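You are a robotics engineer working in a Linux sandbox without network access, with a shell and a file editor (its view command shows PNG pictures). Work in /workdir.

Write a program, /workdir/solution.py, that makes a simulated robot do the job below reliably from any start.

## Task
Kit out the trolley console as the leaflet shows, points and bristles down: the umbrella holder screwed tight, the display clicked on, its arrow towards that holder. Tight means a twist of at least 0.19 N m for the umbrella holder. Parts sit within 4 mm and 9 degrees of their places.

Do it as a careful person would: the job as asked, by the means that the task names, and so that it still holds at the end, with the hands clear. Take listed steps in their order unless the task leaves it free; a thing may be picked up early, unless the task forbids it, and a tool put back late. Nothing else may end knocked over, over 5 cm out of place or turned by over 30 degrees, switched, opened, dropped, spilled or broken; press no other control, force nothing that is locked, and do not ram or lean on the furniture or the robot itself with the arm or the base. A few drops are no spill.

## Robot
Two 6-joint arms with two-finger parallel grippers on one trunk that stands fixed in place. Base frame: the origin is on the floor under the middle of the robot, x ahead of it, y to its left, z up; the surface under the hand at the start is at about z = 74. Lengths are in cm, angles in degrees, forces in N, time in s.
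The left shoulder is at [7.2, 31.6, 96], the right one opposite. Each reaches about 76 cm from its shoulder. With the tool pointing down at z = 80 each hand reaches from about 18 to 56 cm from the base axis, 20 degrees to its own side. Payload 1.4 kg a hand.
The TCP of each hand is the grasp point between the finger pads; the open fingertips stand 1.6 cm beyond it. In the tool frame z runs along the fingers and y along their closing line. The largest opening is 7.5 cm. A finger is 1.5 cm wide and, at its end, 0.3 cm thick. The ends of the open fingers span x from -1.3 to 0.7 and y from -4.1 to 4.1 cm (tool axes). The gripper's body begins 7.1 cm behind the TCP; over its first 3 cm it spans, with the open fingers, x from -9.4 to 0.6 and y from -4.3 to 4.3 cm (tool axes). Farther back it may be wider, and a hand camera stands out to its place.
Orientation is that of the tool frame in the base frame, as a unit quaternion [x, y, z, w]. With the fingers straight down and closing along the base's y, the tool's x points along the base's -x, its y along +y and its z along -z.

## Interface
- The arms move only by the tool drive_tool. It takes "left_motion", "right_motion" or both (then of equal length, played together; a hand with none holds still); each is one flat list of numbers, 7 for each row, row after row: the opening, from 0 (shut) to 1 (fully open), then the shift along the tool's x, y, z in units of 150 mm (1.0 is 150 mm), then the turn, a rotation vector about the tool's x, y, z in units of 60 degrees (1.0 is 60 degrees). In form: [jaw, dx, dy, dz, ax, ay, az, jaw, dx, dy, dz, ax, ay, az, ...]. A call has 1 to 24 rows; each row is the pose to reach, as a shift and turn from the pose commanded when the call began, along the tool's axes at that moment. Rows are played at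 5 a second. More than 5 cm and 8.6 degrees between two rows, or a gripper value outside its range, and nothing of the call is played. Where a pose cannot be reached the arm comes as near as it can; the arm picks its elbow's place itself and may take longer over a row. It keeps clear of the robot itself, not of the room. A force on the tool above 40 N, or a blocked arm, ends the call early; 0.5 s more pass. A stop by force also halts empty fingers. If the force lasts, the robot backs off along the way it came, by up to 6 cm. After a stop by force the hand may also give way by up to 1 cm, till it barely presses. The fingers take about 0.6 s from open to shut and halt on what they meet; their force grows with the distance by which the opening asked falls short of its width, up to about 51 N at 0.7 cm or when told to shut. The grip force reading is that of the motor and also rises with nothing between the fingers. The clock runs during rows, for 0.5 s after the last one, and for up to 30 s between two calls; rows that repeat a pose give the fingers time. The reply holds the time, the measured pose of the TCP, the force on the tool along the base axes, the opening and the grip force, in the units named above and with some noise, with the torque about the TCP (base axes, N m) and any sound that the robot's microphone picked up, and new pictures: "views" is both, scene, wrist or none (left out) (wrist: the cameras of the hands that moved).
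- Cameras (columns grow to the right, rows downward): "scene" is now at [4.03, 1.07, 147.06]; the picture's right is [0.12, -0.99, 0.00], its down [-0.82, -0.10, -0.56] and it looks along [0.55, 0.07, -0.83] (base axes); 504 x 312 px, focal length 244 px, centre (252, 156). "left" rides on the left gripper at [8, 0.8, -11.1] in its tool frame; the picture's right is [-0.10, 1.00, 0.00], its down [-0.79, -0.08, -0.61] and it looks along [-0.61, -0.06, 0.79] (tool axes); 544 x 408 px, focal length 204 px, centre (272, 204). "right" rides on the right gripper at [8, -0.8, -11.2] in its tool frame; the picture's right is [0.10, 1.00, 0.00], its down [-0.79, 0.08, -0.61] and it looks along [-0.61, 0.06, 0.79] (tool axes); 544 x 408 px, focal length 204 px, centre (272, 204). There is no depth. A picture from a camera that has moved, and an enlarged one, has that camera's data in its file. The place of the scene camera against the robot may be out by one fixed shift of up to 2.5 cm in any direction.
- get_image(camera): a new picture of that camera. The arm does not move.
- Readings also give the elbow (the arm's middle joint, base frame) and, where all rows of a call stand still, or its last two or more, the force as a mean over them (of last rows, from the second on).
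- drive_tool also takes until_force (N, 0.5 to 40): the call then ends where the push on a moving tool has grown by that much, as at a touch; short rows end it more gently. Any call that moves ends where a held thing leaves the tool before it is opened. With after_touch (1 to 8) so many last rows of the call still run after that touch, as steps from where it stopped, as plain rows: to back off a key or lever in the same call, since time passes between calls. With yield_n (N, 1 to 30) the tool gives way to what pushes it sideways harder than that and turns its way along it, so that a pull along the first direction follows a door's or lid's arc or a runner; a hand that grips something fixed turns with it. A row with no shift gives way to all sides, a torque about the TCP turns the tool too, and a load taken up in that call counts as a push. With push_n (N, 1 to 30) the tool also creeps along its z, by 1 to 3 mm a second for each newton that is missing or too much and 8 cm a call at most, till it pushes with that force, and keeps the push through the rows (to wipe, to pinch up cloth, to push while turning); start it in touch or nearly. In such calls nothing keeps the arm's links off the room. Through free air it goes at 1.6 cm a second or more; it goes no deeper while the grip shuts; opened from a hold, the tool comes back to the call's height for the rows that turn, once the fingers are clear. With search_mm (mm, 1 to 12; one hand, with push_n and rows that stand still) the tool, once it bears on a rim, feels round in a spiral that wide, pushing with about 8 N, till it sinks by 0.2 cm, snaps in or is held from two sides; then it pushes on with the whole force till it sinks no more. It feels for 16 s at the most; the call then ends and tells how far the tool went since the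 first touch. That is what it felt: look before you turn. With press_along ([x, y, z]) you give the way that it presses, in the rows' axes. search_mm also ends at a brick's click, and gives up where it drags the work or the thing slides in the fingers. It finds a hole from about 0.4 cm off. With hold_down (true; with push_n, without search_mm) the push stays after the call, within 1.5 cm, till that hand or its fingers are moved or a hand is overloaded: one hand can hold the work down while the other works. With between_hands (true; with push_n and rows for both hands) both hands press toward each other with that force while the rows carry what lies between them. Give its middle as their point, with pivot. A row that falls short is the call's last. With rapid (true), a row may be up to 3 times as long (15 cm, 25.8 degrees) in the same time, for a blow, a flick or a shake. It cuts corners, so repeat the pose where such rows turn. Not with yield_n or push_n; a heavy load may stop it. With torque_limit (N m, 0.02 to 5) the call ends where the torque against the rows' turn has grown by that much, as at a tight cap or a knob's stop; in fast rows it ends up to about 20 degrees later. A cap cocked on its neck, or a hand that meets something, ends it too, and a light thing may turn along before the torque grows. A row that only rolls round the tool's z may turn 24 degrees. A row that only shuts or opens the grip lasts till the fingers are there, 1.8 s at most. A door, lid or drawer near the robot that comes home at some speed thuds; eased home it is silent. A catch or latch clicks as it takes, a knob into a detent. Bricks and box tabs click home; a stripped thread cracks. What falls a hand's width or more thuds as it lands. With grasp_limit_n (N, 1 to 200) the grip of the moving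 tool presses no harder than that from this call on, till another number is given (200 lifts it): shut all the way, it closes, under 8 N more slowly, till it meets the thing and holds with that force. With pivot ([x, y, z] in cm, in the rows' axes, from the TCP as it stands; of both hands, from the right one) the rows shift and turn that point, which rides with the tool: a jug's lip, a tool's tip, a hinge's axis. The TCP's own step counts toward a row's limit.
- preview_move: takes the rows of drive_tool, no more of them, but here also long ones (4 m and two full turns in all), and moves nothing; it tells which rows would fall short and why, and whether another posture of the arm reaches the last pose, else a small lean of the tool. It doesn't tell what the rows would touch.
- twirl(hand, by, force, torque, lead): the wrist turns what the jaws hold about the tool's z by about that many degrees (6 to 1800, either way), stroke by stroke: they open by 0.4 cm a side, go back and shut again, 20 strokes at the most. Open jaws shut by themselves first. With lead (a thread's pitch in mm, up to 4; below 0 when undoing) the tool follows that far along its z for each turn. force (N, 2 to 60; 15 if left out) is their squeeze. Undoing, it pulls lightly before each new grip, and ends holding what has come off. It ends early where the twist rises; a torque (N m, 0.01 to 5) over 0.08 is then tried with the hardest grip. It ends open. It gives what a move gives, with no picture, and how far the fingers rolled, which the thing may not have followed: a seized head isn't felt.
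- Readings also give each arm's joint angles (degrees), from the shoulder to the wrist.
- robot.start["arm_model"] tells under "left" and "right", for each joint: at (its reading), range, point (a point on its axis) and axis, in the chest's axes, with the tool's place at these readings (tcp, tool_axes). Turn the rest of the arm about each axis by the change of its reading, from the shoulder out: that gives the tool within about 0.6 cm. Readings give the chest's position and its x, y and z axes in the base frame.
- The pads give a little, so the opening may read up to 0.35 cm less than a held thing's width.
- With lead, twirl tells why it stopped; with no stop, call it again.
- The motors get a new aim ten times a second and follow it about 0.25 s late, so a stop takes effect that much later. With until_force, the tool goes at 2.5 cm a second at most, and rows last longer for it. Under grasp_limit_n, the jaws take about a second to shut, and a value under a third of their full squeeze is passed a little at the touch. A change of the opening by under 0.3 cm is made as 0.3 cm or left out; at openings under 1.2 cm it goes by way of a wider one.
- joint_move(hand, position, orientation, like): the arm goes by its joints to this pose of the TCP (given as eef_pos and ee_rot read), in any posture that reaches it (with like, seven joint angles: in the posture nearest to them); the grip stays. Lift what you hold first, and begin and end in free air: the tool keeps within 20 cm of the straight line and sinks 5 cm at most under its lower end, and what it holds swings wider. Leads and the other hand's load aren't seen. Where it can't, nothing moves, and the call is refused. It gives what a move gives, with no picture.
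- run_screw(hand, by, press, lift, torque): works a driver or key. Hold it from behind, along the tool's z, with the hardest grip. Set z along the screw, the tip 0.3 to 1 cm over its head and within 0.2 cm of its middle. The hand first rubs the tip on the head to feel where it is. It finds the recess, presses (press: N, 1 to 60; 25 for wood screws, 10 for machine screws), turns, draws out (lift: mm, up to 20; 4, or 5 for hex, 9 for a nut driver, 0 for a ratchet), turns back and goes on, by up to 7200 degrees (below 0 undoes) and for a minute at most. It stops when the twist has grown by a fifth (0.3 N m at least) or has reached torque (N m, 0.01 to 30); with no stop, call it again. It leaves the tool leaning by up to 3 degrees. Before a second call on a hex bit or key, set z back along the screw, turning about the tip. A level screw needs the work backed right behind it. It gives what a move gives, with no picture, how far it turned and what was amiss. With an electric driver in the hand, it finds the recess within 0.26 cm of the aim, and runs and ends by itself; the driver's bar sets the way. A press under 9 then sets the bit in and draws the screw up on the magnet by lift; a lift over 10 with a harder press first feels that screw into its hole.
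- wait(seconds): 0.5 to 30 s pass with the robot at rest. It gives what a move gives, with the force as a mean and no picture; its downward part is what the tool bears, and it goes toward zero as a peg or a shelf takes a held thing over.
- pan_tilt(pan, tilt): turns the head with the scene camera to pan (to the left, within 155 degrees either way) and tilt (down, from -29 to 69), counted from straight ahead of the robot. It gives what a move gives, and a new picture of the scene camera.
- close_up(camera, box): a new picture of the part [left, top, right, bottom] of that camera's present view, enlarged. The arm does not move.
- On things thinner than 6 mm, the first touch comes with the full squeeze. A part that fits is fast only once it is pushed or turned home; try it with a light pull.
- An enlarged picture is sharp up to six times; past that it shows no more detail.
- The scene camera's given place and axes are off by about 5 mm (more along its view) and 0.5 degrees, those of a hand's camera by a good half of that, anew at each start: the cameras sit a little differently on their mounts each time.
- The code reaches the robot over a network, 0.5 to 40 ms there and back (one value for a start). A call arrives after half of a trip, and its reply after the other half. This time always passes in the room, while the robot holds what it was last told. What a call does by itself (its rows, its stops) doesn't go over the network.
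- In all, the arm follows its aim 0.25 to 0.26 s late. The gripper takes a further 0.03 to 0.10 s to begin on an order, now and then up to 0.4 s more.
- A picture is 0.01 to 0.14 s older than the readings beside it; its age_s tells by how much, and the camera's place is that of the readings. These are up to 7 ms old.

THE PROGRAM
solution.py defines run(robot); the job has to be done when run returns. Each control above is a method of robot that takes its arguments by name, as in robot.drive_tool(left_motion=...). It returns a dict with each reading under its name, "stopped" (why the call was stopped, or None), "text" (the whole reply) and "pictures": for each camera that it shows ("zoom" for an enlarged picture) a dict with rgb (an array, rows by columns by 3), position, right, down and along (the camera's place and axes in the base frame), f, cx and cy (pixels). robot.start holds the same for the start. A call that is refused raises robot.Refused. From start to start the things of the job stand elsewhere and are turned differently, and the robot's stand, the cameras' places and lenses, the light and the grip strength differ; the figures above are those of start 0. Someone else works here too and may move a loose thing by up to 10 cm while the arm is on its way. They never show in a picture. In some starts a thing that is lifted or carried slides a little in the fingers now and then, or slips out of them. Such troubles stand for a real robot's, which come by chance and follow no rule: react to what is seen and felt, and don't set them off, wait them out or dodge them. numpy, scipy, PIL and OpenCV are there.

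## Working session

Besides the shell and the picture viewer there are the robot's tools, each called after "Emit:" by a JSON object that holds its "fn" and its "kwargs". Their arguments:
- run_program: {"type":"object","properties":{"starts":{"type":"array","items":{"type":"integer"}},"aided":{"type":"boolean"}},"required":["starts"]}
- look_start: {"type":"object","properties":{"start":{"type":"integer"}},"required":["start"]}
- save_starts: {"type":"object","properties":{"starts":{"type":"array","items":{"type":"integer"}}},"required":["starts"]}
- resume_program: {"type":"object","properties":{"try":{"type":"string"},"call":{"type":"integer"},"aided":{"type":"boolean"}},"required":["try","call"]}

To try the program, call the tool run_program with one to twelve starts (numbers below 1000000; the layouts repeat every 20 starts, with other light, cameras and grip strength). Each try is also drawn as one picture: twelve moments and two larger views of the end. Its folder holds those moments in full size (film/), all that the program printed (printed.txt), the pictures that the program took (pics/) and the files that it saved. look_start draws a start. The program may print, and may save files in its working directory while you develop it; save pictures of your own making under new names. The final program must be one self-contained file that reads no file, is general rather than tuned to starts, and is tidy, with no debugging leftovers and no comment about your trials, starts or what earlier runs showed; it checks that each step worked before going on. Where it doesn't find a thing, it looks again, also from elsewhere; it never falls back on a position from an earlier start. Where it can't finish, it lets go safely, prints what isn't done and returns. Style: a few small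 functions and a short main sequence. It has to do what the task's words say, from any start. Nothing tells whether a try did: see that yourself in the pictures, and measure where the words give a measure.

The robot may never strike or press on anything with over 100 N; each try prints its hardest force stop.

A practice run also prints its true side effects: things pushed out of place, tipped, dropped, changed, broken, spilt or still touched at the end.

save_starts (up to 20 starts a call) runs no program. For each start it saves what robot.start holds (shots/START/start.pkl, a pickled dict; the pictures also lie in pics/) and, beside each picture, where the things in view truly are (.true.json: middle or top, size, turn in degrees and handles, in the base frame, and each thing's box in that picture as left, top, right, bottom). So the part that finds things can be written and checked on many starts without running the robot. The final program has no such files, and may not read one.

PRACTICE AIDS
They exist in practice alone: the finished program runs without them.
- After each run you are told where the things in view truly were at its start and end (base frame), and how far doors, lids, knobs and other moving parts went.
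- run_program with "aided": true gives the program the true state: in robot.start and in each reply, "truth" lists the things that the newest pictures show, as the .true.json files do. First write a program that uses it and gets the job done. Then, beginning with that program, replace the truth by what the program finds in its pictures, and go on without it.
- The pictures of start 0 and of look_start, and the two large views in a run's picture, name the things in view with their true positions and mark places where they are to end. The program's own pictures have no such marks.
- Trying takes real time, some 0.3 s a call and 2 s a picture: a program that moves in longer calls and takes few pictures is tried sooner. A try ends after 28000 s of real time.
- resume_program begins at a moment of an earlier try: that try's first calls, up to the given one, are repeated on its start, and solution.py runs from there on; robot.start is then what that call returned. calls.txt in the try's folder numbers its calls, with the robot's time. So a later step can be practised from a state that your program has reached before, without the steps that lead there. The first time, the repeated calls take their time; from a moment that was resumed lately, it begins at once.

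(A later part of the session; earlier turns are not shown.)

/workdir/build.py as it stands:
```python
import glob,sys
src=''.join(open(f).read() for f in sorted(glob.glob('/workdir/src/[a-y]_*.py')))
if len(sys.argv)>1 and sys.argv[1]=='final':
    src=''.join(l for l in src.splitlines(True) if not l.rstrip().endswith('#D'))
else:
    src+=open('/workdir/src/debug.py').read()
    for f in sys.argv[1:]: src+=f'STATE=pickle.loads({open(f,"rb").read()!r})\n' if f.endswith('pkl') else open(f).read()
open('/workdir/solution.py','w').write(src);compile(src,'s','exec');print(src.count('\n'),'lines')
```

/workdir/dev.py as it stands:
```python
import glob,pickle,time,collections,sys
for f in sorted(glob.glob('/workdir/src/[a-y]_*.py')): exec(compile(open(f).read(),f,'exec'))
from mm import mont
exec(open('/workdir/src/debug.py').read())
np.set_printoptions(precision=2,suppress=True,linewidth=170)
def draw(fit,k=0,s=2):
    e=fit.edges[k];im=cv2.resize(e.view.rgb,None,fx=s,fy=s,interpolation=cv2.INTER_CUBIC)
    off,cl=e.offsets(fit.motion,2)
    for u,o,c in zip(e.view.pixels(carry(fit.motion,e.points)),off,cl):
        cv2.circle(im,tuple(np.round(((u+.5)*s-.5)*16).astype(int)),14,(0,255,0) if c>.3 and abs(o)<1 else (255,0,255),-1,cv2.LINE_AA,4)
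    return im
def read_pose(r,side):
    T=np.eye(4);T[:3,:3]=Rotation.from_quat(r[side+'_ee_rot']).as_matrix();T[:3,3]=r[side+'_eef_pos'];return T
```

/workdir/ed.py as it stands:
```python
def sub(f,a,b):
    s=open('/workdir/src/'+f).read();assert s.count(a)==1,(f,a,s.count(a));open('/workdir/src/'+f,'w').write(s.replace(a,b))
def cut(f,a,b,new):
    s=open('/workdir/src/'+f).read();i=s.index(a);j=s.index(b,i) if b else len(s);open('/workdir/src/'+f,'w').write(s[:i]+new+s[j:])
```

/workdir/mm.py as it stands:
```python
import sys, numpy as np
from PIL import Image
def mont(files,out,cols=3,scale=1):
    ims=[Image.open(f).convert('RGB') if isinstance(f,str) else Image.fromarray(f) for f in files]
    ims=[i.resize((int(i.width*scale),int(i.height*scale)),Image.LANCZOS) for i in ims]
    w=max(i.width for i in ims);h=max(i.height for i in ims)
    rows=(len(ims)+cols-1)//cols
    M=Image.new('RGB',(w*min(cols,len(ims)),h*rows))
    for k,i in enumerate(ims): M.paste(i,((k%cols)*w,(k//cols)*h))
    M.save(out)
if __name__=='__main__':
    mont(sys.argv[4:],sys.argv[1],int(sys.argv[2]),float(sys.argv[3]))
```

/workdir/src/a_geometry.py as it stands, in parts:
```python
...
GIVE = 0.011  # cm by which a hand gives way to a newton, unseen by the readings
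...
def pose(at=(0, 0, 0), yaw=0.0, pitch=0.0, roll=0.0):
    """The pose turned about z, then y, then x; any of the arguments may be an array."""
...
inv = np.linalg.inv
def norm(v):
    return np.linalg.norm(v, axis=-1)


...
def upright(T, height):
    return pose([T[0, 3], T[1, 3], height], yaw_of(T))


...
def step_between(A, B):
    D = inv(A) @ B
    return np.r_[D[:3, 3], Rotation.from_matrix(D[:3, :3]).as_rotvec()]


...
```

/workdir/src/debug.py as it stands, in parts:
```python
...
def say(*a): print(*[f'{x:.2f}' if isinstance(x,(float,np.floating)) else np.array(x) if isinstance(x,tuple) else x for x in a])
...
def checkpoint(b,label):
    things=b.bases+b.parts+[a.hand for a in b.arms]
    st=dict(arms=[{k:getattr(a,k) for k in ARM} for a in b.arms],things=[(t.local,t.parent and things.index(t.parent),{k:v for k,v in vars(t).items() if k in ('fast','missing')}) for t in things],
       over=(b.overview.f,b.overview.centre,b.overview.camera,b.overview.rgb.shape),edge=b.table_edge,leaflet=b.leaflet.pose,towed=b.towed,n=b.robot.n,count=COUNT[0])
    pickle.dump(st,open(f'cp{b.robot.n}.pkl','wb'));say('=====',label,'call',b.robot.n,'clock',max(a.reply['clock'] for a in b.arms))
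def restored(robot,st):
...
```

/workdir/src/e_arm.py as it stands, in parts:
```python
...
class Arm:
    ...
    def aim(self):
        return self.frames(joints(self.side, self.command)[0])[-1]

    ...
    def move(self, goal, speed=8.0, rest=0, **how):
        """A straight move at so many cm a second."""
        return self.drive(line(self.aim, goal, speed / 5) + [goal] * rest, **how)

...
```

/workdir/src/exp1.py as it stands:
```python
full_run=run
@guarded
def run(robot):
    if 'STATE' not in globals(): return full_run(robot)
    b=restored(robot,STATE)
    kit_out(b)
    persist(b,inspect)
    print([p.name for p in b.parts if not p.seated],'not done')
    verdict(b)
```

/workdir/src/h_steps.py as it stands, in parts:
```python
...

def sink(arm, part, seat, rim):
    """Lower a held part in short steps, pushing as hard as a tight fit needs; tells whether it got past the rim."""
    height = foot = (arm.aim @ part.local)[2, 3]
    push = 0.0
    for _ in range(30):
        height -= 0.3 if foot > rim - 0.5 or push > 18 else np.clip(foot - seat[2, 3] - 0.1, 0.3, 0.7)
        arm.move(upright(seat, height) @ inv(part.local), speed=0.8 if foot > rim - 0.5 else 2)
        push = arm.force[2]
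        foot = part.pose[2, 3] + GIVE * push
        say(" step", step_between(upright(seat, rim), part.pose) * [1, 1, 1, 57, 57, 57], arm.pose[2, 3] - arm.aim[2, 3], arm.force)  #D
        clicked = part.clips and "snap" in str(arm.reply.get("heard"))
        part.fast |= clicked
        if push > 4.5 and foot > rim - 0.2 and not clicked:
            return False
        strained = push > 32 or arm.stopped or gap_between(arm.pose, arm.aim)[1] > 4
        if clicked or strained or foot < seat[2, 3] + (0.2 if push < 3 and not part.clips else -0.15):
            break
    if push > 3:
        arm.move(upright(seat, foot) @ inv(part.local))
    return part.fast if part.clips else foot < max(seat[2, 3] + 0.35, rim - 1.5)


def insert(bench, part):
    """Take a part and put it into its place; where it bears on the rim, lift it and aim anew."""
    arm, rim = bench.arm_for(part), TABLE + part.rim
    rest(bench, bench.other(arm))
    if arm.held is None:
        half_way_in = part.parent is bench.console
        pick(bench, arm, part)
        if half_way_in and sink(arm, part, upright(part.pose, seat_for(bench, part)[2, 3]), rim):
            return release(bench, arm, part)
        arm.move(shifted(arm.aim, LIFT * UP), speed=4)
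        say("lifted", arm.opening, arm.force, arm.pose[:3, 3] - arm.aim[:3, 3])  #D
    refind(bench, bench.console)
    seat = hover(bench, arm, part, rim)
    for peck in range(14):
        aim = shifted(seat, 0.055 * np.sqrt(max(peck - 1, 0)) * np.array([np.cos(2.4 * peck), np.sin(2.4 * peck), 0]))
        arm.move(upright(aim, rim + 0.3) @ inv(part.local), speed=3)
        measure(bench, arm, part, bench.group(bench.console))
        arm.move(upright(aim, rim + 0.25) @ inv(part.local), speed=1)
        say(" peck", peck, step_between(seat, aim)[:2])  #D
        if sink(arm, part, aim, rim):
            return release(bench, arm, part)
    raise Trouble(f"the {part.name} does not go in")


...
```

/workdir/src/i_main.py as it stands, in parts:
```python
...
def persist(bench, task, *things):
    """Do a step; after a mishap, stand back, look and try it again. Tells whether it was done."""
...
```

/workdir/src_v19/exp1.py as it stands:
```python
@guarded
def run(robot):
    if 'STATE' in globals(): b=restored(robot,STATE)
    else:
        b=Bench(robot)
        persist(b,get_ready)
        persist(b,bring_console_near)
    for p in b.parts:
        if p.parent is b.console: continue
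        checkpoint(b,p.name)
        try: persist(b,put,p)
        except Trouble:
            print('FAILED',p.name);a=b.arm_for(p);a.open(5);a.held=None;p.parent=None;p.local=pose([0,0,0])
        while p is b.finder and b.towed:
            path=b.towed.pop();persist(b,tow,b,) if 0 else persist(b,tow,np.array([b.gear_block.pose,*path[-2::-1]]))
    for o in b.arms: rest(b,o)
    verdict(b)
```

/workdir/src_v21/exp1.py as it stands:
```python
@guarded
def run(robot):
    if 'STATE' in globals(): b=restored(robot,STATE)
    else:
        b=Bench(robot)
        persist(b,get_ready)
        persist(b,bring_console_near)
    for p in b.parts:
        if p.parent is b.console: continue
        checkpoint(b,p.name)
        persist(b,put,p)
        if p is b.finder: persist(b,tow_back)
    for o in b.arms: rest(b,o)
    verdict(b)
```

```bash
cd /workdir && cat t31.py; python3 t31.py 'short tee 1' 021,025; N=70 ./pt 46 "short tee 1" 025
```

```text
from dev import *
import re
rows=[]
for f in sorted(sum([glob.glob(f'runs/{r}_*/printed.txt') for r in sys.argv[2].split(',')],[])):
    for sec in open(f).read().split('===== ')[1:]:
        if not re.match(sys.argv[1],sec): continue
        m=re.search(r'hover \S+ \[(.*?)\]',sec)
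        if not m: continue
        q=np.array(m[1].split(),float);T=links('left',q)[-1]@PAD;p=T[:3,3]-SHOULDER['left']
        lever=p@[-np.sin(np.radians(q[0])),np.cos(np.radians(q[0])),0]
        pk=sec.split(' peck ')[1:]
        S=[np.array([re.sub(r'[\[\]]',' ',l).split()[1:] for l in k.split('\n') if l.startswith(' step')],float) for k in pk]
        if not S: continue
        s=next((s for s in S if s[:,2].min()<-.8),S[-1])
        rows.append((abs(lever),f"{f.split('/')[1][-2:]} {sec[:11]} lever {lever:.1f} pecks {len(pk)} drift {norm(s[:,:2]).max():.1f} F@"+' '.join(f'{np.interp(d,-s[:,2],s[:,9]):.0f}' for d in (.2,.5,1,1.5,2,2.5))))
print(*[r[1] for r in sorted(rows)],sep='\n')
54 short tee 1 lever 0.0 pecks 1 drift 0.1 F@1 7 12 13 13 12
40 short tee 1 lever -0.0 pecks 1 drift 0.3 F@3 8 14 15 15 15
44 short tee 1 lever 0.1 pecks 1 drift 0.2 F@0 7 10 12 11 11
29 short tee 1 lever -0.1 pecks 1 drift 0.2 F@2 7 11 11 11 12
45 short tee 1 lever 0.2 pecks 1 drift 0.2 F@1 7 12 12 12 12
22 short tee 1 lever 0.2 pecks 1 drift 0.5 F@3 8 8 9 9 9
33 short tee 1 lever 0.2 pecks 1 drift 0.2 F@3 8 11 11 12 12
47 short tee 1 lever -0.5 pecks 1 drift 0.3 F@2 8 12 14 14 14
50 short tee 1 lever 0.7 pecks 1 drift 0.2 F@1 4 8 8 8 9
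41 short tee 1 lever 0.9 pecks 1 drift 0.3 F@-0 7 13 12 13 14
51 short tee 1 lever 0.9 pecks 1 drift 0.1 F@-0 3 10 11 11 11
28 short tee 1 lever 1.0 pecks 1 drift 0.3 F@1 6 8 10 9 9
36 short tee 1 lever 1.1 pecks 1 drift 0.3 F@0 6 8 11 18 19
59 short tee 1 lever 1.2 pecks 1 drift 0.3 F@2 6 12 13 13 13
23 short tee 1 lever -1.4 pecks 1 drift 0.2 F@0 5 8 8 9 8
46 short tee 1 lever 1.5 pecks 15 drift 0.5 F@0 5 8 8 9 13
27 short tee 1 lever 1.7 pecks 1 drift 0.2 F@1 6 9 10 11 11
52 short tee 1 lever -1.8 pecks 2 drift 1.9 F@1 5 9 17 21 21
35 short tee 1 lever -1.9 pecks 1 drift 0.3 F@0 5 8 10 9 9
43 short tee 1 lever -2.6 pecks 3 drift 1.9 F@1 7 13 22 22 22
===== short tee 1 call 937 clock 1219.10
short tee 1 heading 180 lean 15.00 merit 125.31
 [200] waiting short tee 1 .87 25 [-. . . -.31 -.15 .01]
 reach 2.00 [.01 -.07 .03 -.17 -.13 .06] [-5.4 .3 .]
 reach 0 [.05 -.16 -.04 -.05 -.13 .38] [.6 .6 1.3]
gripped .94 58.30
 SLID .69 .87 [-.07 -.12 .09 -.49 -7.23 .09]
 [203] short tee 1 .87 58 [-.07 -.12 .09 -.49 -7.23 .09]
lifted .94 [2.3 -.4 -2.4] [.01 -.03 -.25]
 refind console .69 [44.34 -2.95] -92.74
hover -1.00 [-54.31 64.25 45.22 74.52 7.58 114.88]
 [206] short tee 1 .81 64 [.01 -.01 .01 -.41 .05 .05]
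 [208] short tee 1 .90 57 [. -.01 . -.1 .09 .01]
 peck 0 [-. .]
 step [.06 -.01 .04 -.06 -.05 .05] .09 [.6 -.8 .3]
 step [.03 -.02 -.09 -.17 -.04 .06] .26 [-2.7 2.8 3.5]
 step [.07 .01 -.13 -.18 -.15 .06] .52 [2.9 -5.3 8.]
 [210] short tee 1 .90 56 [-. -. -. .01 .07 -.]
 peck 1 [-. .]
 step [-.07 .09 -.11 .23 .01 -.01] -.06 [-4.8 6.3 .1]
 step [.05 .04 -.15 . -.08 .12] .20 [3.5 -5.1 5.5]
 [212] short tee 1 .87 60 [-. . -. -.03 .09 .]
 peck 2 [-.01 -.05]
 step [. . -.02 .06 .03 .07] .03 [2.3 -2.8 1.7]
 step [.03 .07 -.1 .07 .03 .07] .25 [2.4 -3.1 4.3]
 step [-.02 .02 -.17 .08 .14 .07] .47 [-1.3 1. 8.]
 [214] short tee 1 .89 58 [. -. -. -.04 .1 .]
 peck 3 [.06 .05]
 step [-.04 .01 -.03 . .01 .13] .02 [2.2 -2.6 2.]
 step [-.09 -.06 -.06 -.13 -.09 .03] .30 [4.8 -5.4 4.8]
 [216] short tee 1 .88 58 [. -. -. -.04 .11 .01]
 peck 4 [-.1 .]
 step [-. -.01 -. -.1 .18 .22] .05 [3.4 -4.1 .2]
 step [-.05 . -.08 . .17 -.02] .27 [.8 .1 4.1]
 step [-.06 -.01 -.14 -.12 .07 .11] .51 [3.1 -3.8 8.9]
 [218] short tee 1 .85 62 [. -. . -.04 .08 .01]
 peck 5 [.08 -.08]
 step [-.09 . -.01 -.07 .04 .13] .04 [2.3 -4.4 2.9]
 step [-.07 .01 -.1 -.09 -.07 .01] .25 [1.8 -2.1 6.5]
 [220] short tee 1 .90 57 [-. -. -. -.03 .08 .]
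 peck 6 [-.01 .12]
 step [-.08 -.05 .07 -.04 -.02 -.01] .12 [-2.4 2.9 .3]
 step [-.03 -.04 -.09 -.16 -.12 .11] .26 [3.9 -5.4 4.5]
 step [-.04 -.01 -.18 -.16 -.12 .11] .47 [3.8 -5.9 8.3]
 [222] short tee 1 .84 64 [-. -. . -.01 .02 .01]
 peck 7 [-.09 -.1]
 step [-.08 .02 -.03 -.06 .31 .05] .02 [3.3 -4.3 3.5]
 step [-.07 -.01 -.06 -.2 .2 -.07] .29 [5.7 -7.1 5.9]
 [224] short tee 1 .88 59 [-. -. -. -.03 .07 .]
 peck 8 [.14 .02]
 step [-.08 -.05 .01 -.17 .23 -.06] .06 [-.9 -.5 .9]
 step [-.08 -.06 -.08 -.18 .12 -.05] .27 [4.3 -7.5 4.6]
 [226] short tee 1 .90 55 [-. -. . .08 .07 -.01]
 peck 9 [-.13 .09]
 step [-.05 -.05 .06 -.11 .06 -.11] .11 [5.1 -6.7 .]
 step [-.06 -. -.12 .02 .16 -.01] .23 [2.6 -3. 4.8]
 [228] short tee 1 .85 66 [. . . .01 .07 .]
 peck 10 [.04 -.16]
 step [-.1 .07 -.04 .11 .08 -.02] .01 [-2.1 4.5 -.2]
 step [-.09 .03 -.07 -.13 -.02 -.01] .28 [4.2 -4.2 5.5]
 [230] short tee 1 .89 56 [-. . . .04 .08 -.]
 peck 11 [.09 .15]
 step [-.06 .05 .01 .22 . -.01] .06 [2. -3.3 -.2]
 step [-.05 -.04 -.09 -.02 -.08 .01] .27 [2.8 -5.1 3.5]
 step [-.04 -.01 -.17 -.02 -.08 .01] .49 [3.4 -4.9 7.8]
 [232] short tee 1 .88 59 [-. . . -.06 .05 .01]
 peck 12 [-.17 -.06]
 step [-.04 .07 -.05 .16 .2 -.1] -.00 [-7.3 9.2 -1.3]
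 step [-.04 .02 -.13 -.09 .1 -.2] .22 [4.8 -5.4 5.7]
 [234] short tee 1 .81 65 [-. . -. -. .17 -.]
```

```bash
cd /workdir && d=runs/025_start52; ls $d | head -3; ls $d/f020[9]* $d/f021*; e=runs/025_start43; python3 mm.py /tmp/a.jpg 2 0.6 $d/f0209_0.jpg $d/f0209_1.jpg $d/f0211_0.jpg $d/f0211_1.jpg $e/f0212_0.jpg $e/f0212_1.jpg
```

```text
calls.txt
cp181.pkl
cp211.pkl
runs/025_start52/f0209_0.jpg
runs/025_start52/f0210_0.jpg
runs/025_start52/f0211_0.jpg
runs/025_start52/f0211_1.jpg
runs/025_start52/f0212_0.jpg
runs/025_start52/f0213_0.jpg
runs/025_start52/f0214_0.jpg
runs/025_start52/f0215_0.jpg
runs/025_start52/f0216_0.jpg
runs/025_start52/f0217_0.jpg
runs/025_start52/f0217_1.jpg
runs/025_start52/f0218_0.jpg
runs/025_start52/f0219_0.jpgTraceback (most recent call last):
  File "/workdir/mm.py", line 12, in <module>
    mont(sys.argv[4:],sys.argv[1],int(sys.argv[2]),float(sys.argv[3]))
    ~~~~^^^^^^^^^^^^^^^^^^^^^^^^^^^^^^^^^^^^^^^^^^^^^^^^^^^^^^^^^^^^^^
  File "/workdir/mm.py", line 4, in mont
    ims=[Image.open(f).convert('RGB') if isinstance(f,str) else Image.fromarray(f) for f in files]
         ~~~~~~~~~~^^^
    fp = builtins.open(filename, "rb")
FileNotFoundError: [Errno 2] No such file or directory: 'runs/025_start52/f0209_1.jpg'
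```

View /tmp/a.jpg

```text
The path /tmp/a.jpg does not exist. Please provide a valid path.
```

```bash
cd /workdir && d=runs/025_start52; e=runs/025_start43; ls $e/f021[0-3]*; python3 mm.py /tmp/a.jpg 2 0.6 $d/f0209_0.jpg $d/f0211_0.jpg $d/f0211_1.jpg $e/f0210_0.jpg $e/f0212_0.jpg $d/f0212_0.jpg
```

```text
runs/025_start43/f0210_0.jpg
runs/025_start43/f0210_1.jpg
runs/025_start43/f0211_0.jpg
runs/025_start43/f0212_0.jpg
runs/025_start43/f0212_1.jpg
runs/025_start43/f0213_0.jpg
```

View /tmp/a.jpg

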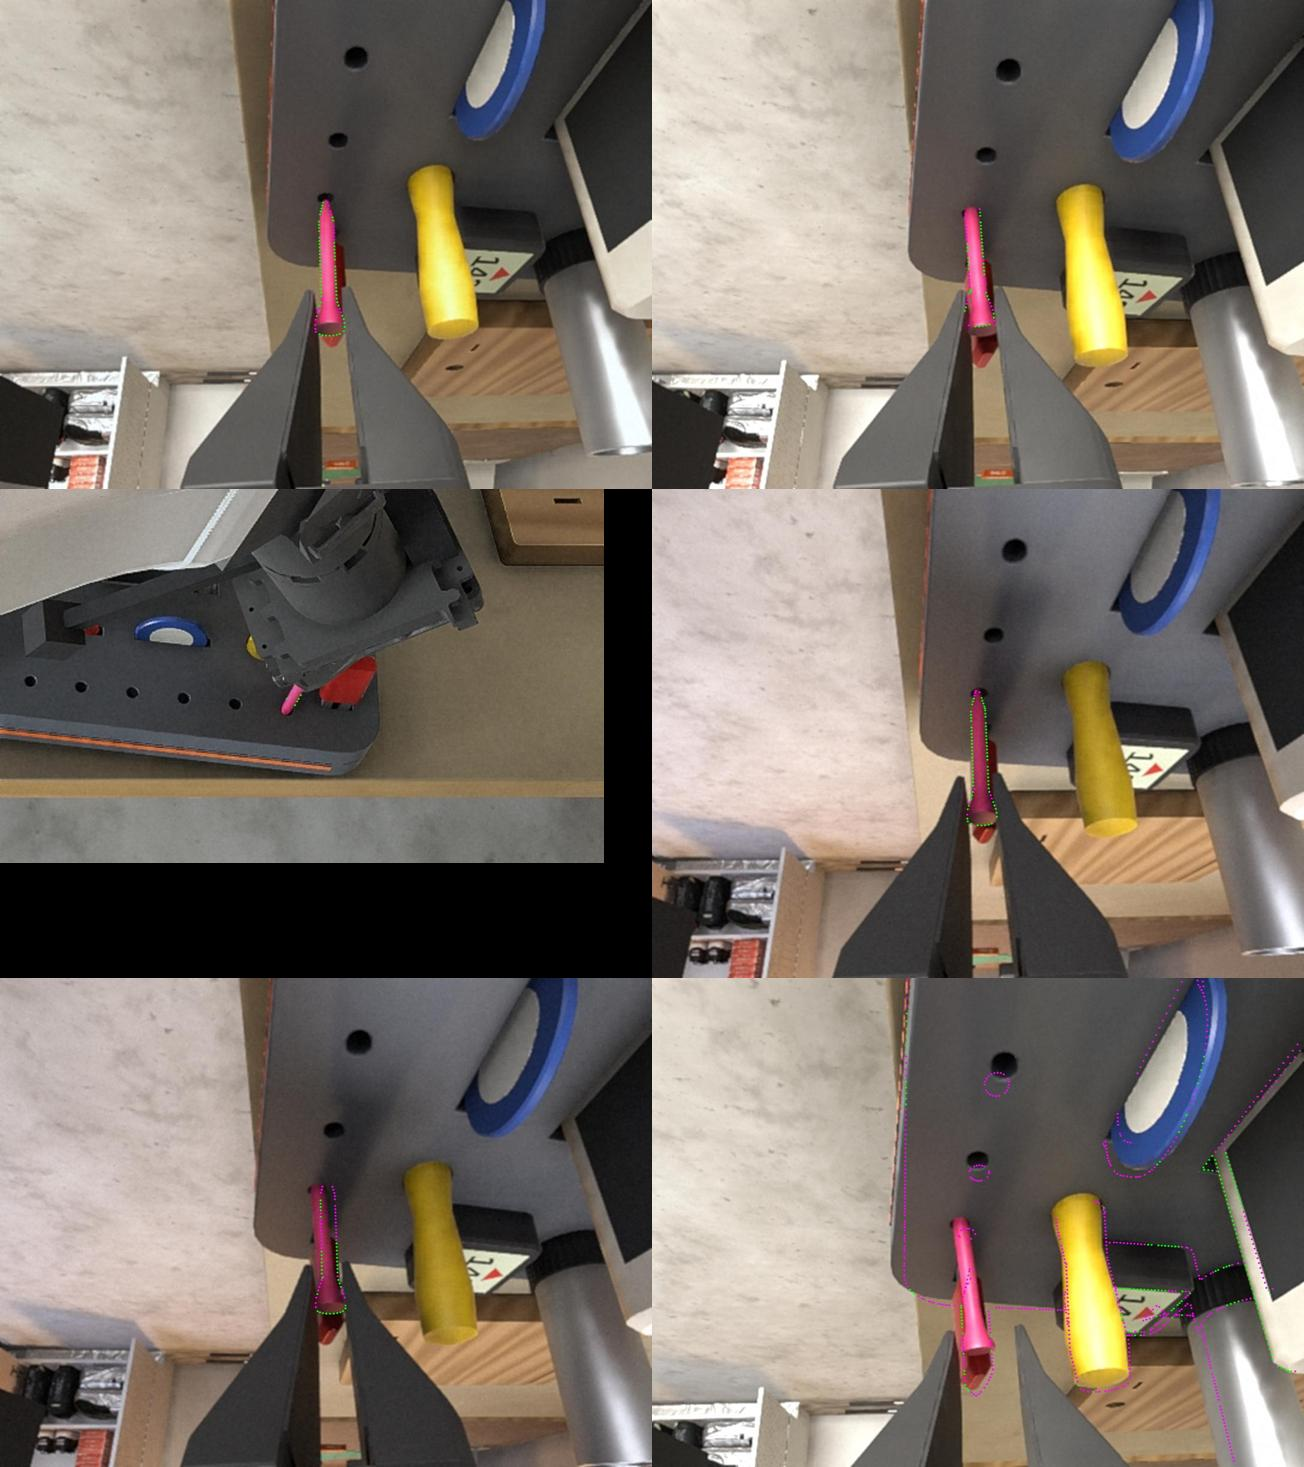

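```bash
cd /workdir && d=runs/025_start46; ls $d/f020[0-9]* $d/f021[0-4]*|xargs -n1 basename|tr '\n' ' '; python3 mm.py /tmp/a.jpg 2 0.55 $d/f0203_0.jpg $d/f0208_0.jpg $d/f0210_0.jpg $d/f0230_0.jpg; N=200 ./pt 46 "short tee 1" 025 | tail -32
```

```text
f0200_0.jpg f0201_0.jpg f0202_0.jpg f0203_0.jpg f0203_1.jpg f0204_0.jpg f0205_0.jpg f0206_0.jpg f0207_0.jpg f0208_0.jpg f0209_0.jpg f0210_0.jpg f0211_0.jpg f0212_0.jpg f0213_0.jpg f0214_0.jpg  step [-.04 .07 -.05 .16 .2 -.1] -.00 [-7.3 9.2 -1.3]
 step [-.04 .02 -.13 -.09 .1 -.2] .22 [4.8 -5.4 5.7]
 [234] short tee 1 .81 65 [-. . -. -. .17 -.]
 peck 13 [.17 -.08]
 step [-.12 . . .09 .01 -.17] .05 [.7 -1.3 .6]
 step [-.13 -.02 -.09 .09 .01 -.17] .26 [3.1 -4.8 5.7]
Trouble: the short tee 1 does not go in
 refind console .69 [44.34 -2.95] -92.74
 refind gear block .80 [63.1 -33.22] -116.78
 refind tee block .77 [51.25 28.55] -123.01
 refind console .69 [44.34 -2.95] -92.74
hover -1.00 [-52.24 66.11 41.08 64.71 .61 -3.35]
 SLID .55 .87 [.09 .02 -.15 -.7 6.24 .08]
 [237] short tee 1 .87 95 [.09 .02 -.15 -.7 6.24 .08]
 [239] short tee 1 .90 94 [-. -.01 . -.15 .11 .07]
 peck 0 [-. .]
 step [.07 .03 .09 .02 .01 -.13] .14 [1. -2.1 .7]
 step [.07 .04 -.26 .02 .01 -.13] .09 [. -.3 .1]
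 step [.08 -.01 -.31 .02 .01 -.13] .34 [.6 -.7 3.1]
 step [.08 .05 -.49 .02 .01 -.13] .46 [4.1 -3.7 4.7]
 step [.06 .01 -.66 .02 .01 -.13] .59 [3.6 -4.2 7.1]
 step [.1 -.03 -1.13 .02 .01 -.13] .82 [-2.6 4. 7.9]
 step [.08 .03 -1.88 .02 .01 -.13] .77 [-2.3 2.4 8.6]
 step [.1 .01 -2.44 .06 -.09 -.14] .91 [-1.7 3. 11.5]
 step [.16 .05 -2.64 .06 -.09 -.14] 1.10 [-.2 . 16.7]
 step [.16 -.01 -2.72 . -.24 -.14] 1.32 [-2.9 4.2 17.6]
 step [.22 .02 -2.9 -.02 -.23 -.29] 1.44 [-5.5 6.9 18.5]
 step [.27 .03 -3. .03 -.35 -.25] 1.64 [-5. 7.5 21.9]
 step [.32 .06 -3.15 .07 -.45 -.26] 1.79 [-3.4 5.9 25.]
 step [.36 .02 -3.25 .18 -.41 -.27] 1.99 [-3.5 5.1 28.8]
 step [.5 .06 -3.56 .22 -.88 -.5] 1.98 [-4.8 6.3 29.3]
 [241] seated short tee 1 .68 62 [-. -.02 .03 -.02 -.72 -.05]
```

View /tmp/a.jpg

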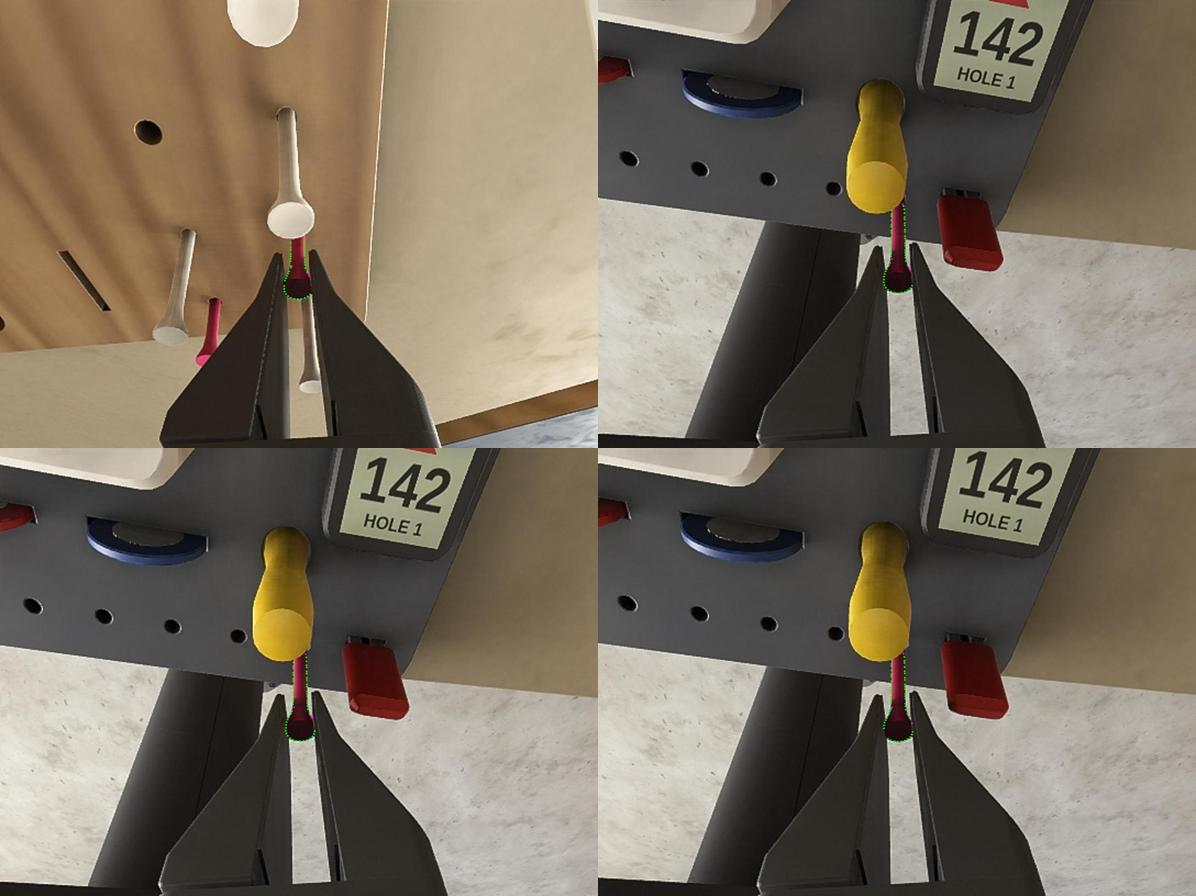

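```bash
cd /workdir && cp -r src src_v25 && cat > /tmp/e.py <<'EOF'
from ed import *
cut('h_steps','def sink(','def insert(','''def sink(arm, part, seat, rim):
    """Lower a held part in short steps, pushing as hard as a tight fit needs; tells whether it got past the rim."""
    height = foot = (arm.aim @ part.local)[2, 3]
    push, brace = 0.0, np.eye(4)
    for _ in range(30):
        height -= 0.3 if foot > rim - 0.5 or push > 18 else np.clip(foot - seat[2, 3] - 0.1, 0.3, 0.7)
        arm.move(upright(seat, height) @ brace @ inv(part.local), speed=0.8 if foot > rim - 0.5 else 2)
        push, back = arm.force[2], inv(part.pose) @ upright(seat, part.pose[2, 3])
        foot, aside = part.pose[2, 3] + GIVE * push, norm(back[:3, 3])
        say(" step", step_between(upright(seat, rim), part.pose) * [1, 1, 1, 57, 57, 57], arm.pose[2, 3] - arm.aim[2, 3], arm.force)  #D
        clicked = part.clips and "snap" in str(arm.reply.get("heard"))
        part.fast |= clicked
        if push > 4.5 and foot > rim - 0.2 and not clicked:
            return False
        if clicked or push > 32 or aside > 1.2 or arm.stopped or foot < seat[2, 3] + (0.2 if push < 3 and not part.clips else -0.15):
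            break
        if push > 4.5 and aside > 0.06 + GIVE * push:  # the push bends the wrist aside
            brace = brace @ back
            say("  brace", step_between(np.eye(4), brace) * [1, 1, 1, 57, 57, 57])  #D
    if push > 3:
        arm.move(upright(seat, foot) @ inv(part.local))
    return part.fast if part.clips else foot < max(seat[2, 3] + 0.35, rim - 0.8)


''')
EOF
cat ed.py; PYTHONPATH=. python3 /tmp/e.py; python3 build.py runs/025_start43/cp610.pkl src/exp1.py; cat src/exp3.py; grep -h -A14 "^ peck 0" runs/025_start4[0-4]/printed.txt | head -0; for s in 40 41 45 50; do N=30 ./pt $s display 025 | grep -E "step|hover|peck"; done
```

```text
def sub(f,a,b):
    s=open('/workdir/src/'+f).read();assert s.count(a)==1,(f,a,s.count(a));open('/workdir/src/'+f,'w').write(s.replace(a,b))
def cut(f,a,b,new):
    s=open('/workdir/src/'+f).read();i=s.index(a);j=s.index(b,i) if b else len(s);open('/workdir/src/'+f,'w').write(s[:i]+new+s[j:])
1605 lines
@guarded
def run(robot):
    b=Bench(robot)
    for a in b.arms: a.sweep(curve(a.angles(np.array([a.aim, a.aim, a.rest_pose, a.rest_pose]))[0], 400))
    rng=np.random.default_rng(1);out=[]
    for a,s,n in ((b.right,-1,500),(b.left,1,200)):
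        goal=tool_pose([42,25*s,95],0,20)
        a.sweep(curve(a.angles(np.array([a.aim, a.aim, goal, goal]))[0], 400))
        q0=joints(a.side,a.command)[0]
        while n:
            T=tool_pose([rng.uniform(12,50),s*rng.uniform(-20,55),rng.uniform(76,100)],rng.uniform(-150,150),rng.uniform(-5,70))
            q,sl=a.angles(T)
            if sl<1: continue
            n-=1
            Q=np.linspace(q0,q,25)[1:];steps=np.array([step_between(a.command,T) for T in links(a.side,Q)[-1]])
            rows=np.c_[np.ones(24),steps[:,:3]/15,np.degrees(steps[:,3:])/60]
            try: r=robot.r.preview_move(**{a.side+'_motion':rows.round(5).ravel().tolist()});t=r['text']
            except robot.Refused as e: t='REF '+str(e)
            out.append((a.side,Q,t))
        print(r.keys())
        a.sweep(curve(a.angles(np.array([a.aim, a.aim, a.rest_pose, a.rest_pose]))[0], 400))
    pickle.dump(out,open('prev.pkl','wb'))
hover 30.80 [38.55 30.72 112.95 13.02 19.12 40.87]
 peck 0 [. -.]
 step [-.07 -. -.09 -.02 -.17 -.25] -.04 [-.6 -.9 1.]
 step [-.03 .04 -.36 .09 -.28 -.28] -.01 [. .6 -.2]
 step [-.01 .11 -.45 .2 -.28 -.28] .20 [-2.3 -2. 6.4]
 step [.09 .14 -.59 .3 -.62 -.37] .36 [-3.4 -2.8 11.5]
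hover 30.80 [27.16 30.31 114.88 11.91 14.1 29.84]
 peck 0 [. .]
 step [.07 -.01 -.01 -.06 -.01 .17] .04 [. .5 .8]
 step [.01 -.01 -.34 -.17 .06 .31] .01 [-3.8 -1.6 .9]
 step [-.09 -.03 -.39 -.06 .07 .31] .26 [-2.5 -1.1 4.8]
 step [-.01 -.02 -.5 -.06 -.15 .24] .45 [-3.2 -1.2 11.9]
 step [.06 -.04 -.62 -.17 -.16 .24] .63 [-6.2 -2.2 17.6]
hover 30.87 [28.22 27.86 117.23 11.58 19.63 35.26]
 peck 0 [. -.]
 step [.09 .05 -.08 -.09 -.15 -.07] -.03 [-1. -.2 .7]
 step [.06 .1 -.34 -.2 -.16 -.07] .01 [-.7 -.2 .4]
 step [.03 .08 -.46 .05 -.14 -.08] .19 [.6 1.4 7.]
 step [.06 .1 -.56 .07 -.36 -.14] .39 [-4.5 -1. 13.7]
 step [.09 .06 -.71 .07 -.36 -.14] .54 [-7.3 -3.7 19.6]
hover 30.88 [24.93 27.44 118.26 8.4 12.43 24.77]
 peck 0 [-. .]
 step [.07 -.01 -.16 .07 .1 -.26] -.11 [-1.7 -1.3 1.]
 step [.03 -.02 -.42 .07 .1 -.26] -.07 [-2.5 -1.2 3.3]
 step [.01 -.04 -.47 .06 .21 -.23] .18 [-1.3 -.9 8.1]
 step [.14 -.01 -.55 .08 -.15 -.21] .40 [-4.9 -2. 15.2]
 step [.11 -.08 -.69 .09 -.26 -.24] .56 [-6.3 -2.5 19.2]
 step [.15 -.08 -.81 -.16 -.41 -.15] .74 [-10.4 -4.4 28.7]
 step [.25 -.23 -1.13 -.48 -.65 -.21] .72 [-8.2 -1.8 30.1]Traceback (most recent call last):
  File "/tmp/e.py", line 2, in <module>
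    cut('h_steps','def sink(','def insert(','''def sink(arm, part, seat, rim):
    ~~~^^^^^^^^^^^^^^^^^^^^^^^^^^^^^^^^^^^^^^^^^^^^^^^^^^^^^^^^^^^^^^^^^^^^^^^
        """Lower a held part in short steps, pushing as hard as a tight fit needs; tells whether it got past the rim."""
        ^^^^^^^^^^^^^^^^^^^^^^^^^^^^^^^^^^^^^^^^^^^^^^^^^^^^^^^^^^^^^^^^^^^^^^^^^^^^^^^^^^^^^^^^^^^^^^^^^^^^^^^^^^^^^^^^
    ...<21 lines>...
    
    
    ''')
    ^^^^
  File "/workdir/ed.py", line 4, in cut
    s=open('/workdir/src/'+f).read();i=s.index(a);j=s.index(b,i) if b else len(s);open('/workdir/src/'+f,'w').write(s[:i]+new+s[j:])
      ~~~~^^^^^^^^^^^^^^^^^^^
FileNotFoundError: [Errno 2] No such file or directory: '/workdir/src/h_steps'
```

```bash
cd /workdir && sed -i "s/'h_steps'/'h_steps.py'/" /tmp/e.py && PYTHONPATH=. python3 /tmp/e.py; cat > src/exp6.py <<'EOF'
@guarded
def run(robot):
    b=restored(robot,STATE)
    part=next(p for p in b.parts if not p.seated)
    checkpoint(b,part.name)
    print(persist(b,put,part))
EOF
python3 build.py runs/025_start43/cp610.pkl src/exp6.py
```

```text
1604 lines
```

Emit:
{"fn": "resume_program", "kwargs": {"try": "025_start43", "call": 610}}

```text
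start 43: the program ran to its end; ended at 838 s after 48 calls; force stops 0; side effects: none; picture: runs/026_start43/film.png
truly, at the start (base frame, cm): trolley console middle [64.1, -7.3, 76.4], turned -162.0 degrees; match ball middle [61.0, 12.2, 78.0], turned 172.0 degrees; match ball middle [62.7, 24.5, 78.0], turned -138.0 degrees; match ball middle [61.9, 18.3, 78.0], turned -88.0 degrees; long tee middle [46.1, 27.1, 77.9], turned -98.0 degrees; long tee middle [44.9, 18.4, 77.9], turned -98.0 degrees; long tee middle [44.3, 14.0, 77.9], turned -98.0 degrees; long tee middle [49.9, 22.1, 77.9], turned -98.0 degrees; short tee middle [45.5, 22.7, 77.1], turned -98.0 degrees; short tee middle [50.5, 26.5, 77.1], turned -98.0 degrees; score pencil middle [49.3, 17.9, 78.9], turned -98.0 degrees; marker pen middle [48.8, 13.4, 79.2], turned -98.0 degrees; marker chip middle [54.5, 14.8, 76.4], turned -98.0 degrees; marker chip middle [55.7, 23.7, 76.4], turned -98.0 degrees; pitch fork middle [47.4, -31.9, 78.2], turned -81.0 degrees; groove cleaner middle [48.1, -36.9, 78.9], turned -81.0 degrees
truly, at the end (base frame, cm): trolley console middle [48.6, -4.6, 76.4], turned -94.0 degrees; match ball middle [43.9, 5.9, 78.1], turned -140.0 degrees; match ball middle [49.3, 5.4, 78.1], turned -89.0 degrees; short tee middle [41.3, -12.8, 78.8], turned -170.0 degrees; score pencil middle [50.2, 0.7, 79.3], turned -34.0 degrees; marker chip middle [46.0, -0.5, 78.0], turned -95.0 degrees; marker chip middle [45.5, -6.5, 78.0], turned -94.0 degrees; pitch fork middle [41.9, -15.3, 78.6], turned 86.0 degrees; groove cleaner middle [45.2, -11.6, 79.4], turned -22.0 degrees; laser finder middle [50.7, -5.8, 79.9], turned -94.0 degrees; score card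 middle [55.5, -6.5, 80.3], turned -95.0 degrees; distance display middle [48.2, -15.0, 78.5], turned -94.0 degrees; umbrella holder middle [53.6, -15.6, 82.4], turned -19.0 degrees; gear block middle [57.2, -36.4, 75.2], turned -88.0 degrees; tee block middle [54.1, 19.3, 75.2], turned -98.0 degrees
```

```bash
cd /workdir && N=60 ./pt 43 "short tee 1" 026; d=runs/026_start43; ls $d/f*jpg | tail -4
```

```text
===== short tee 1 call 611 clock 783.30
short tee 1 heading 90 lean 30.00 merit 122.70
 [200] waiting short tee 1 .94 31 [-.01 . -. -.37 -.05 .01]
 reach 2.00 [.02 .05 -.02 .11 .17 -.14] [-1.4 -1.3 1.]
 reach 0 [-.07 -.07 -.04 -.11 .13 .02] [. .7 1.7]
gripped .97 53.60
 [203] short tee 1 .82 65 [-.01 -.01 -.01 -.2 -.04 .11]
lifted .97 [.4 -.4 -2.] [-.03 -.01 -.09]
 refind console .76 [48.52 -5.59] -94.15
hover 27.77 [-46.66 59.06 58.66 39.48 15.74 29.92]
 [206] short tee 1 .77 97 [-.02 -.02 .02 -.1 .03 .08]
 [208] short tee 1 .77 98 [-.01 -.01 .01 -.07 .2 .06]
 peck 0 [. .]
 step [.02 -.12 -.03 -.08 .05 .01] .02 [.9 -.5 .3]
 step [.04 -.14 -.21 -.01 -.04 -.02] .14 [-2. 3.1 2.5]
 step [.05 -.07 -.29 .14 -.05 -.02] .36 [-2.9 3.1 5.1]
 step [.07 .07 -.4 .25 -.01 .08] .55 [.1 -.8 6.3]
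 step [-.07 .45 -.49 1.26 .12 -.12] .74 [1. -.9 7.]
 brace [.07 -.45 .01 -1.26 -.12 .12]
 step [-.15 .53 -.58 1.07 .05 -.4] .94 [-5.7 5.7 8.1]
 brace [.23 -.97 .03 -2.33 -.16 .52]
 step [.02 .61 -.59 .95 .27 .01] 1.20 [-2.5 1.7 7.6]
 brace [.21 -1.58 .07 -3.28 -.44 .52]
 step [-.27 .73 -.79 1.52 .37 -.22] 1.65 [-3.7 2.4 11.6]
 brace [.49 -2.3 .13 -4.79 -.81 .74]
 step [-.24 .78 -1.1 1.63 .46 -.27] 1.97 [-3.4 1. 13.4]
 brace [.74 -3.07 .22 -6.42 -1.27 1.01]
 step [-.26 .67 -1.42 1.29 .56 .08] 2.27 [.5 -3.4 12.7]
 brace [1.01 -3.73 .32 -7.7 -1.84 .94]
 step [-.28 .56 -1.74 1.14 .66 -.22] 2.55 [.1 -3. 18.]
 brace [1.3 -4.28 .42 -8.83 -2.49 1.19]
 step [-.16 .34 -2.05 .58 .16 -.04] 2.86 [-2.7 .7 20.9]
 brace [1.47 -4.61 .49 -9.41 -2.66 1.23]
 step [-.16 .29 -2.13 .42 .13 .12] 3.02 [-1.1 -.2 23.1]
 brace [1.63 -4.89 .54 -9.83 -2.8 1.11]
 step [-.19 .27 -2.29 .61 .34 -.07] 3.11 [-1.9 1.2 24.2]
 brace [1.83 -5.15 .6 -10.44 -3.14 1.19]
 step [-.19 .33 -2.34 .79 .47 -.03] 3.30 [1.8 -.3 25.2]
 brace [2.02 -5.47 .68 -11.22 -3.62 1.24]
 step [-.19 .16 -2.66 .18 .26 .07] 3.22 [-1.4 2.3 23.4]
 step [-.15 .12 -2.87 .11 .16 .13] 3.31 [-.4 -1. 25.]
 step [-.12 .1 -2.96 .02 .27 .07] 3.52 [.8 -.3 29.9]
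 step [-.15 .07 -3.07 .02 .27 .07] 3.71 [-.5 2.3 32.7]
 [210] seated short tee 1 .51 55 [.01 -. .08 1.03 .83 .02]
True
real 72.24 cpu 3.82 pics 12
 
runs/026_start43/f0208_1.jpg
runs/026_start43/f0209_0.jpg
runs/026_start43/f0210_0.jpg
runs/026_start43/f0210_1.jpg
```

```bash
cd /workdir && d=runs/026_start43; python3 mm.py /tmp/a.jpg 2 0.7 $d/f0209_0.jpg $d/f0210_0.jpg $d/f0210_1.jpg $d/f0208_1.jpg
```

```text
(no output)
```

View /tmp/a.jpg

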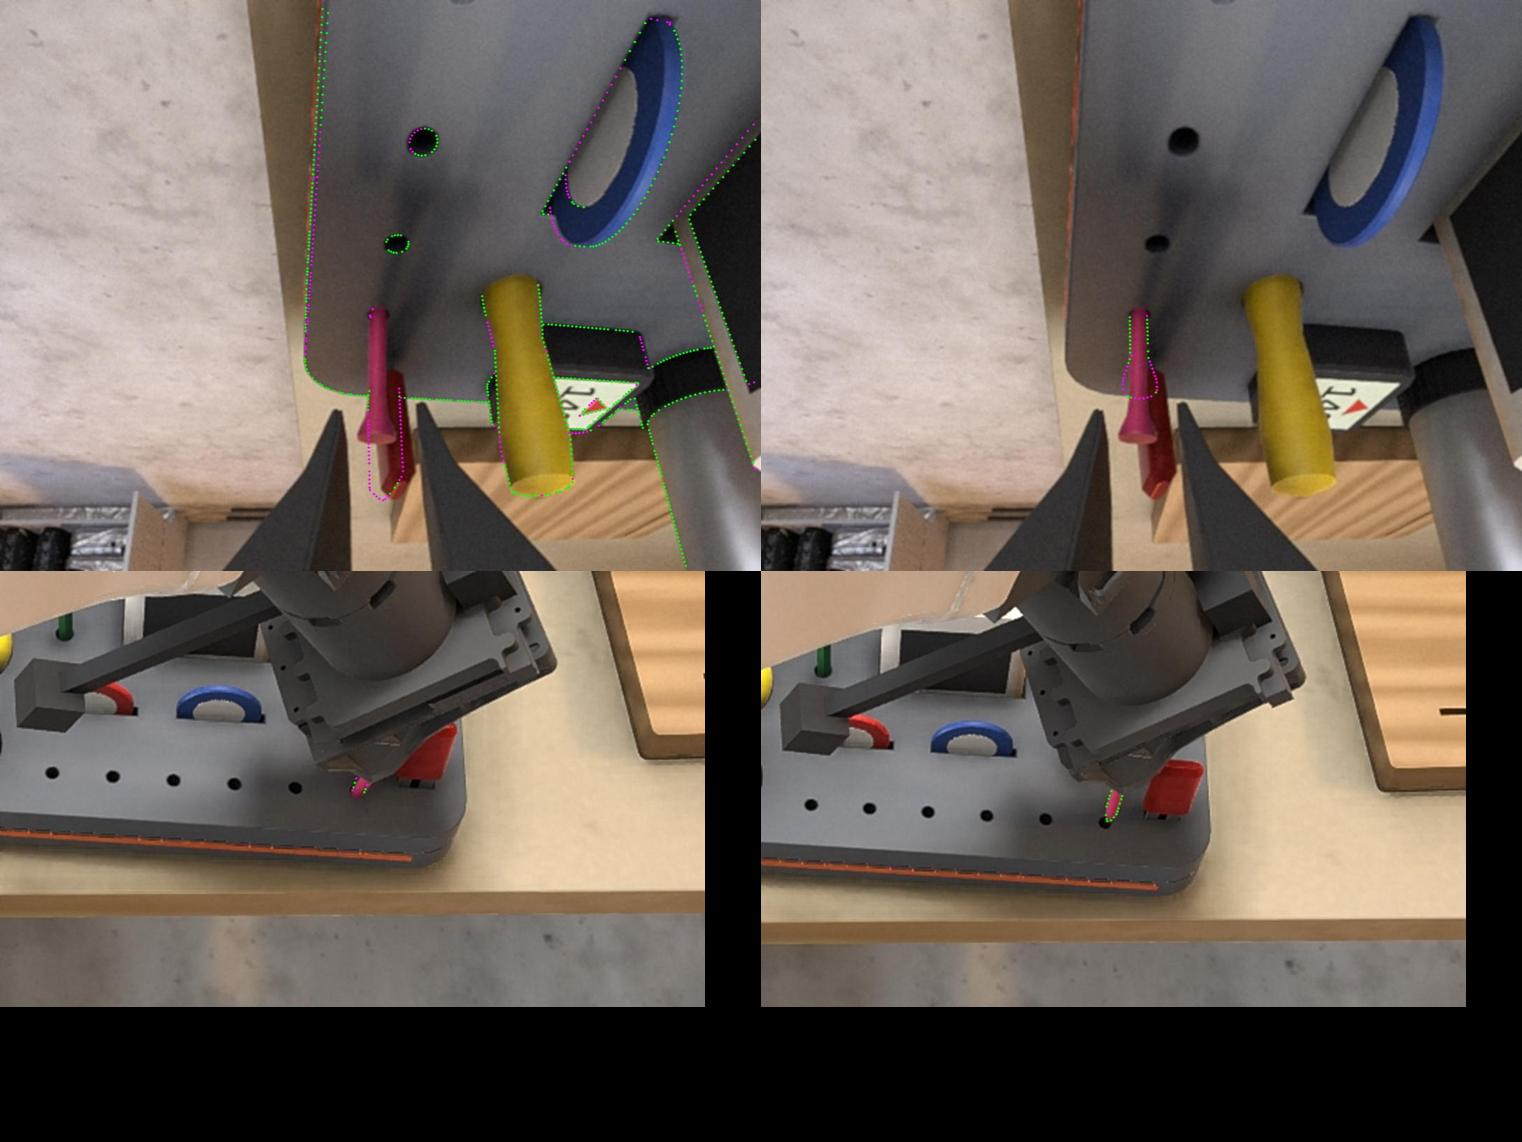

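```bash
cd /workdir && cat > src/exp7.py <<'EOF'
_say=say;SN=[0];B=[]
def say(*a):
    _say(*a)
    if a[0]==' step' or a[0]=='relaxed':
        SN[0]+=1
        r=B[0].robot.close_up(camera='left',box=[150,110,394,293]);cv2.imwrite(f'w{SN[0]:02d}.jpg',r['pictures']['zoom']['rgb'][...,::-1])
        _say('   T',SN[0],[(t['name'][:9],t['centre'],t['tilt']) for t in r.get('truth') or () if t['name'] in ('short tee','pitch fork','trolley console') and t['centre'][1]<0])
@guarded
def run(robot):
    b=restored(robot,STATE);B.append(b)
    part=next(p for p in b.parts if not p.seated)
    checkpoint(b,part.name)
    print(persist(b,put,part))
EOF
python3 - <<'EOF'
from ed import *
sub('h_steps.py','''        arm.move(upright(seat, foot) @ inv(part.local))
''','''        arm.move(upright(seat, foot) @ inv(part.local))
        say("relaxed", step_between(upright(seat, rim), part.pose) * [1, 1, 1, 57, 57, 57], arm.force)  #D
''')
EOF
python3 build.py runs/025_start43/cp610.pkl src/exp7.py
```

```text
1612 lines
```

Emit:
{"fn": "resume_program", "kwargs": {"try": "025_start43", "call": 610, "aided": true}}

```text
start 43: the program ran to its end; ended at 836 s after 66 calls; force stops 0; side effects: none; picture: runs/027_start43/film.png
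truly, at the start (base frame, cm): trolley console middle [64.1, -7.3, 76.4], turned -162.0 degrees; match ball middle [61.0, 12.2, 78.0], turned 172.0 degrees; match ball middle [62.7, 24.5, 78.0], turned -138.0 degrees; match ball middle [61.9, 18.3, 78.0], turned -88.0 degrees; long tee middle [46.1, 27.1, 77.9], turned -98.0 degrees; long tee middle [44.9, 18.4, 77.9], turned -98.0 degrees; long tee middle [44.3, 14.0, 77.9], turned -98.0 degrees; long tee middle [49.9, 22.1, 77.9], turned -98.0 degrees; short tee middle [45.5, 22.7, 77.1], turned -98.0 degrees; short tee middle [50.5, 26.5, 77.1], turned -98.0 degrees; score pencil middle [49.3, 17.9, 78.9], turned -98.0 degrees; marker pen middle [48.8, 13.4, 79.2], turned -98.0 degrees; marker chip middle [54.5, 14.8, 76.4], turned -98.0 degrees; marker chip middle [55.7, 23.7, 76.4], turned -98.0 degrees; pitch fork middle [47.4, -31.9, 78.2], turned -81.0 degrees; groove cleaner middle [48.1, -36.9, 78.9], turned -81.0 degrees
truly, at the end (base frame, cm): trolley console middle [48.6, -4.6, 76.4], turned -94.0 degrees; match ball middle [43.9, 5.9, 78.1], turned -140.0 degrees; match ball middle [49.3, 5.4, 78.1], turned -89.0 degrees; short tee middle [41.5, -12.8, 78.5], turned -169.0 degrees; score pencil middle [50.2, 0.7, 79.3], turned -34.0 degrees; marker chip middle [46.0, -0.5, 78.0], turned -95.0 degrees; marker chip middle [45.5, -6.5, 78.0], turned -94.0 degrees; pitch fork middle [41.7, -15.4, 78.6], turned 84.0 degrees; groove cleaner middle [45.2, -11.6, 79.4], turned -22.0 degrees; laser finder middle [50.7, -5.8, 79.9], turned -94.0 degrees; score card middle [55.5, -6.5, 80.3], turned -95.0 degrees; distance display middle [48.2, -15.0, 78.5], turned -94.0 degrees; umbrella holder middle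 [53.6, -15.6, 82.4], turned -19.0 degrees; gear block middle [57.2, -36.4, 75.2], turned -88.0 degrees; tee block middle [54.1, 19.3, 75.2], turned -98.0 degrees
```

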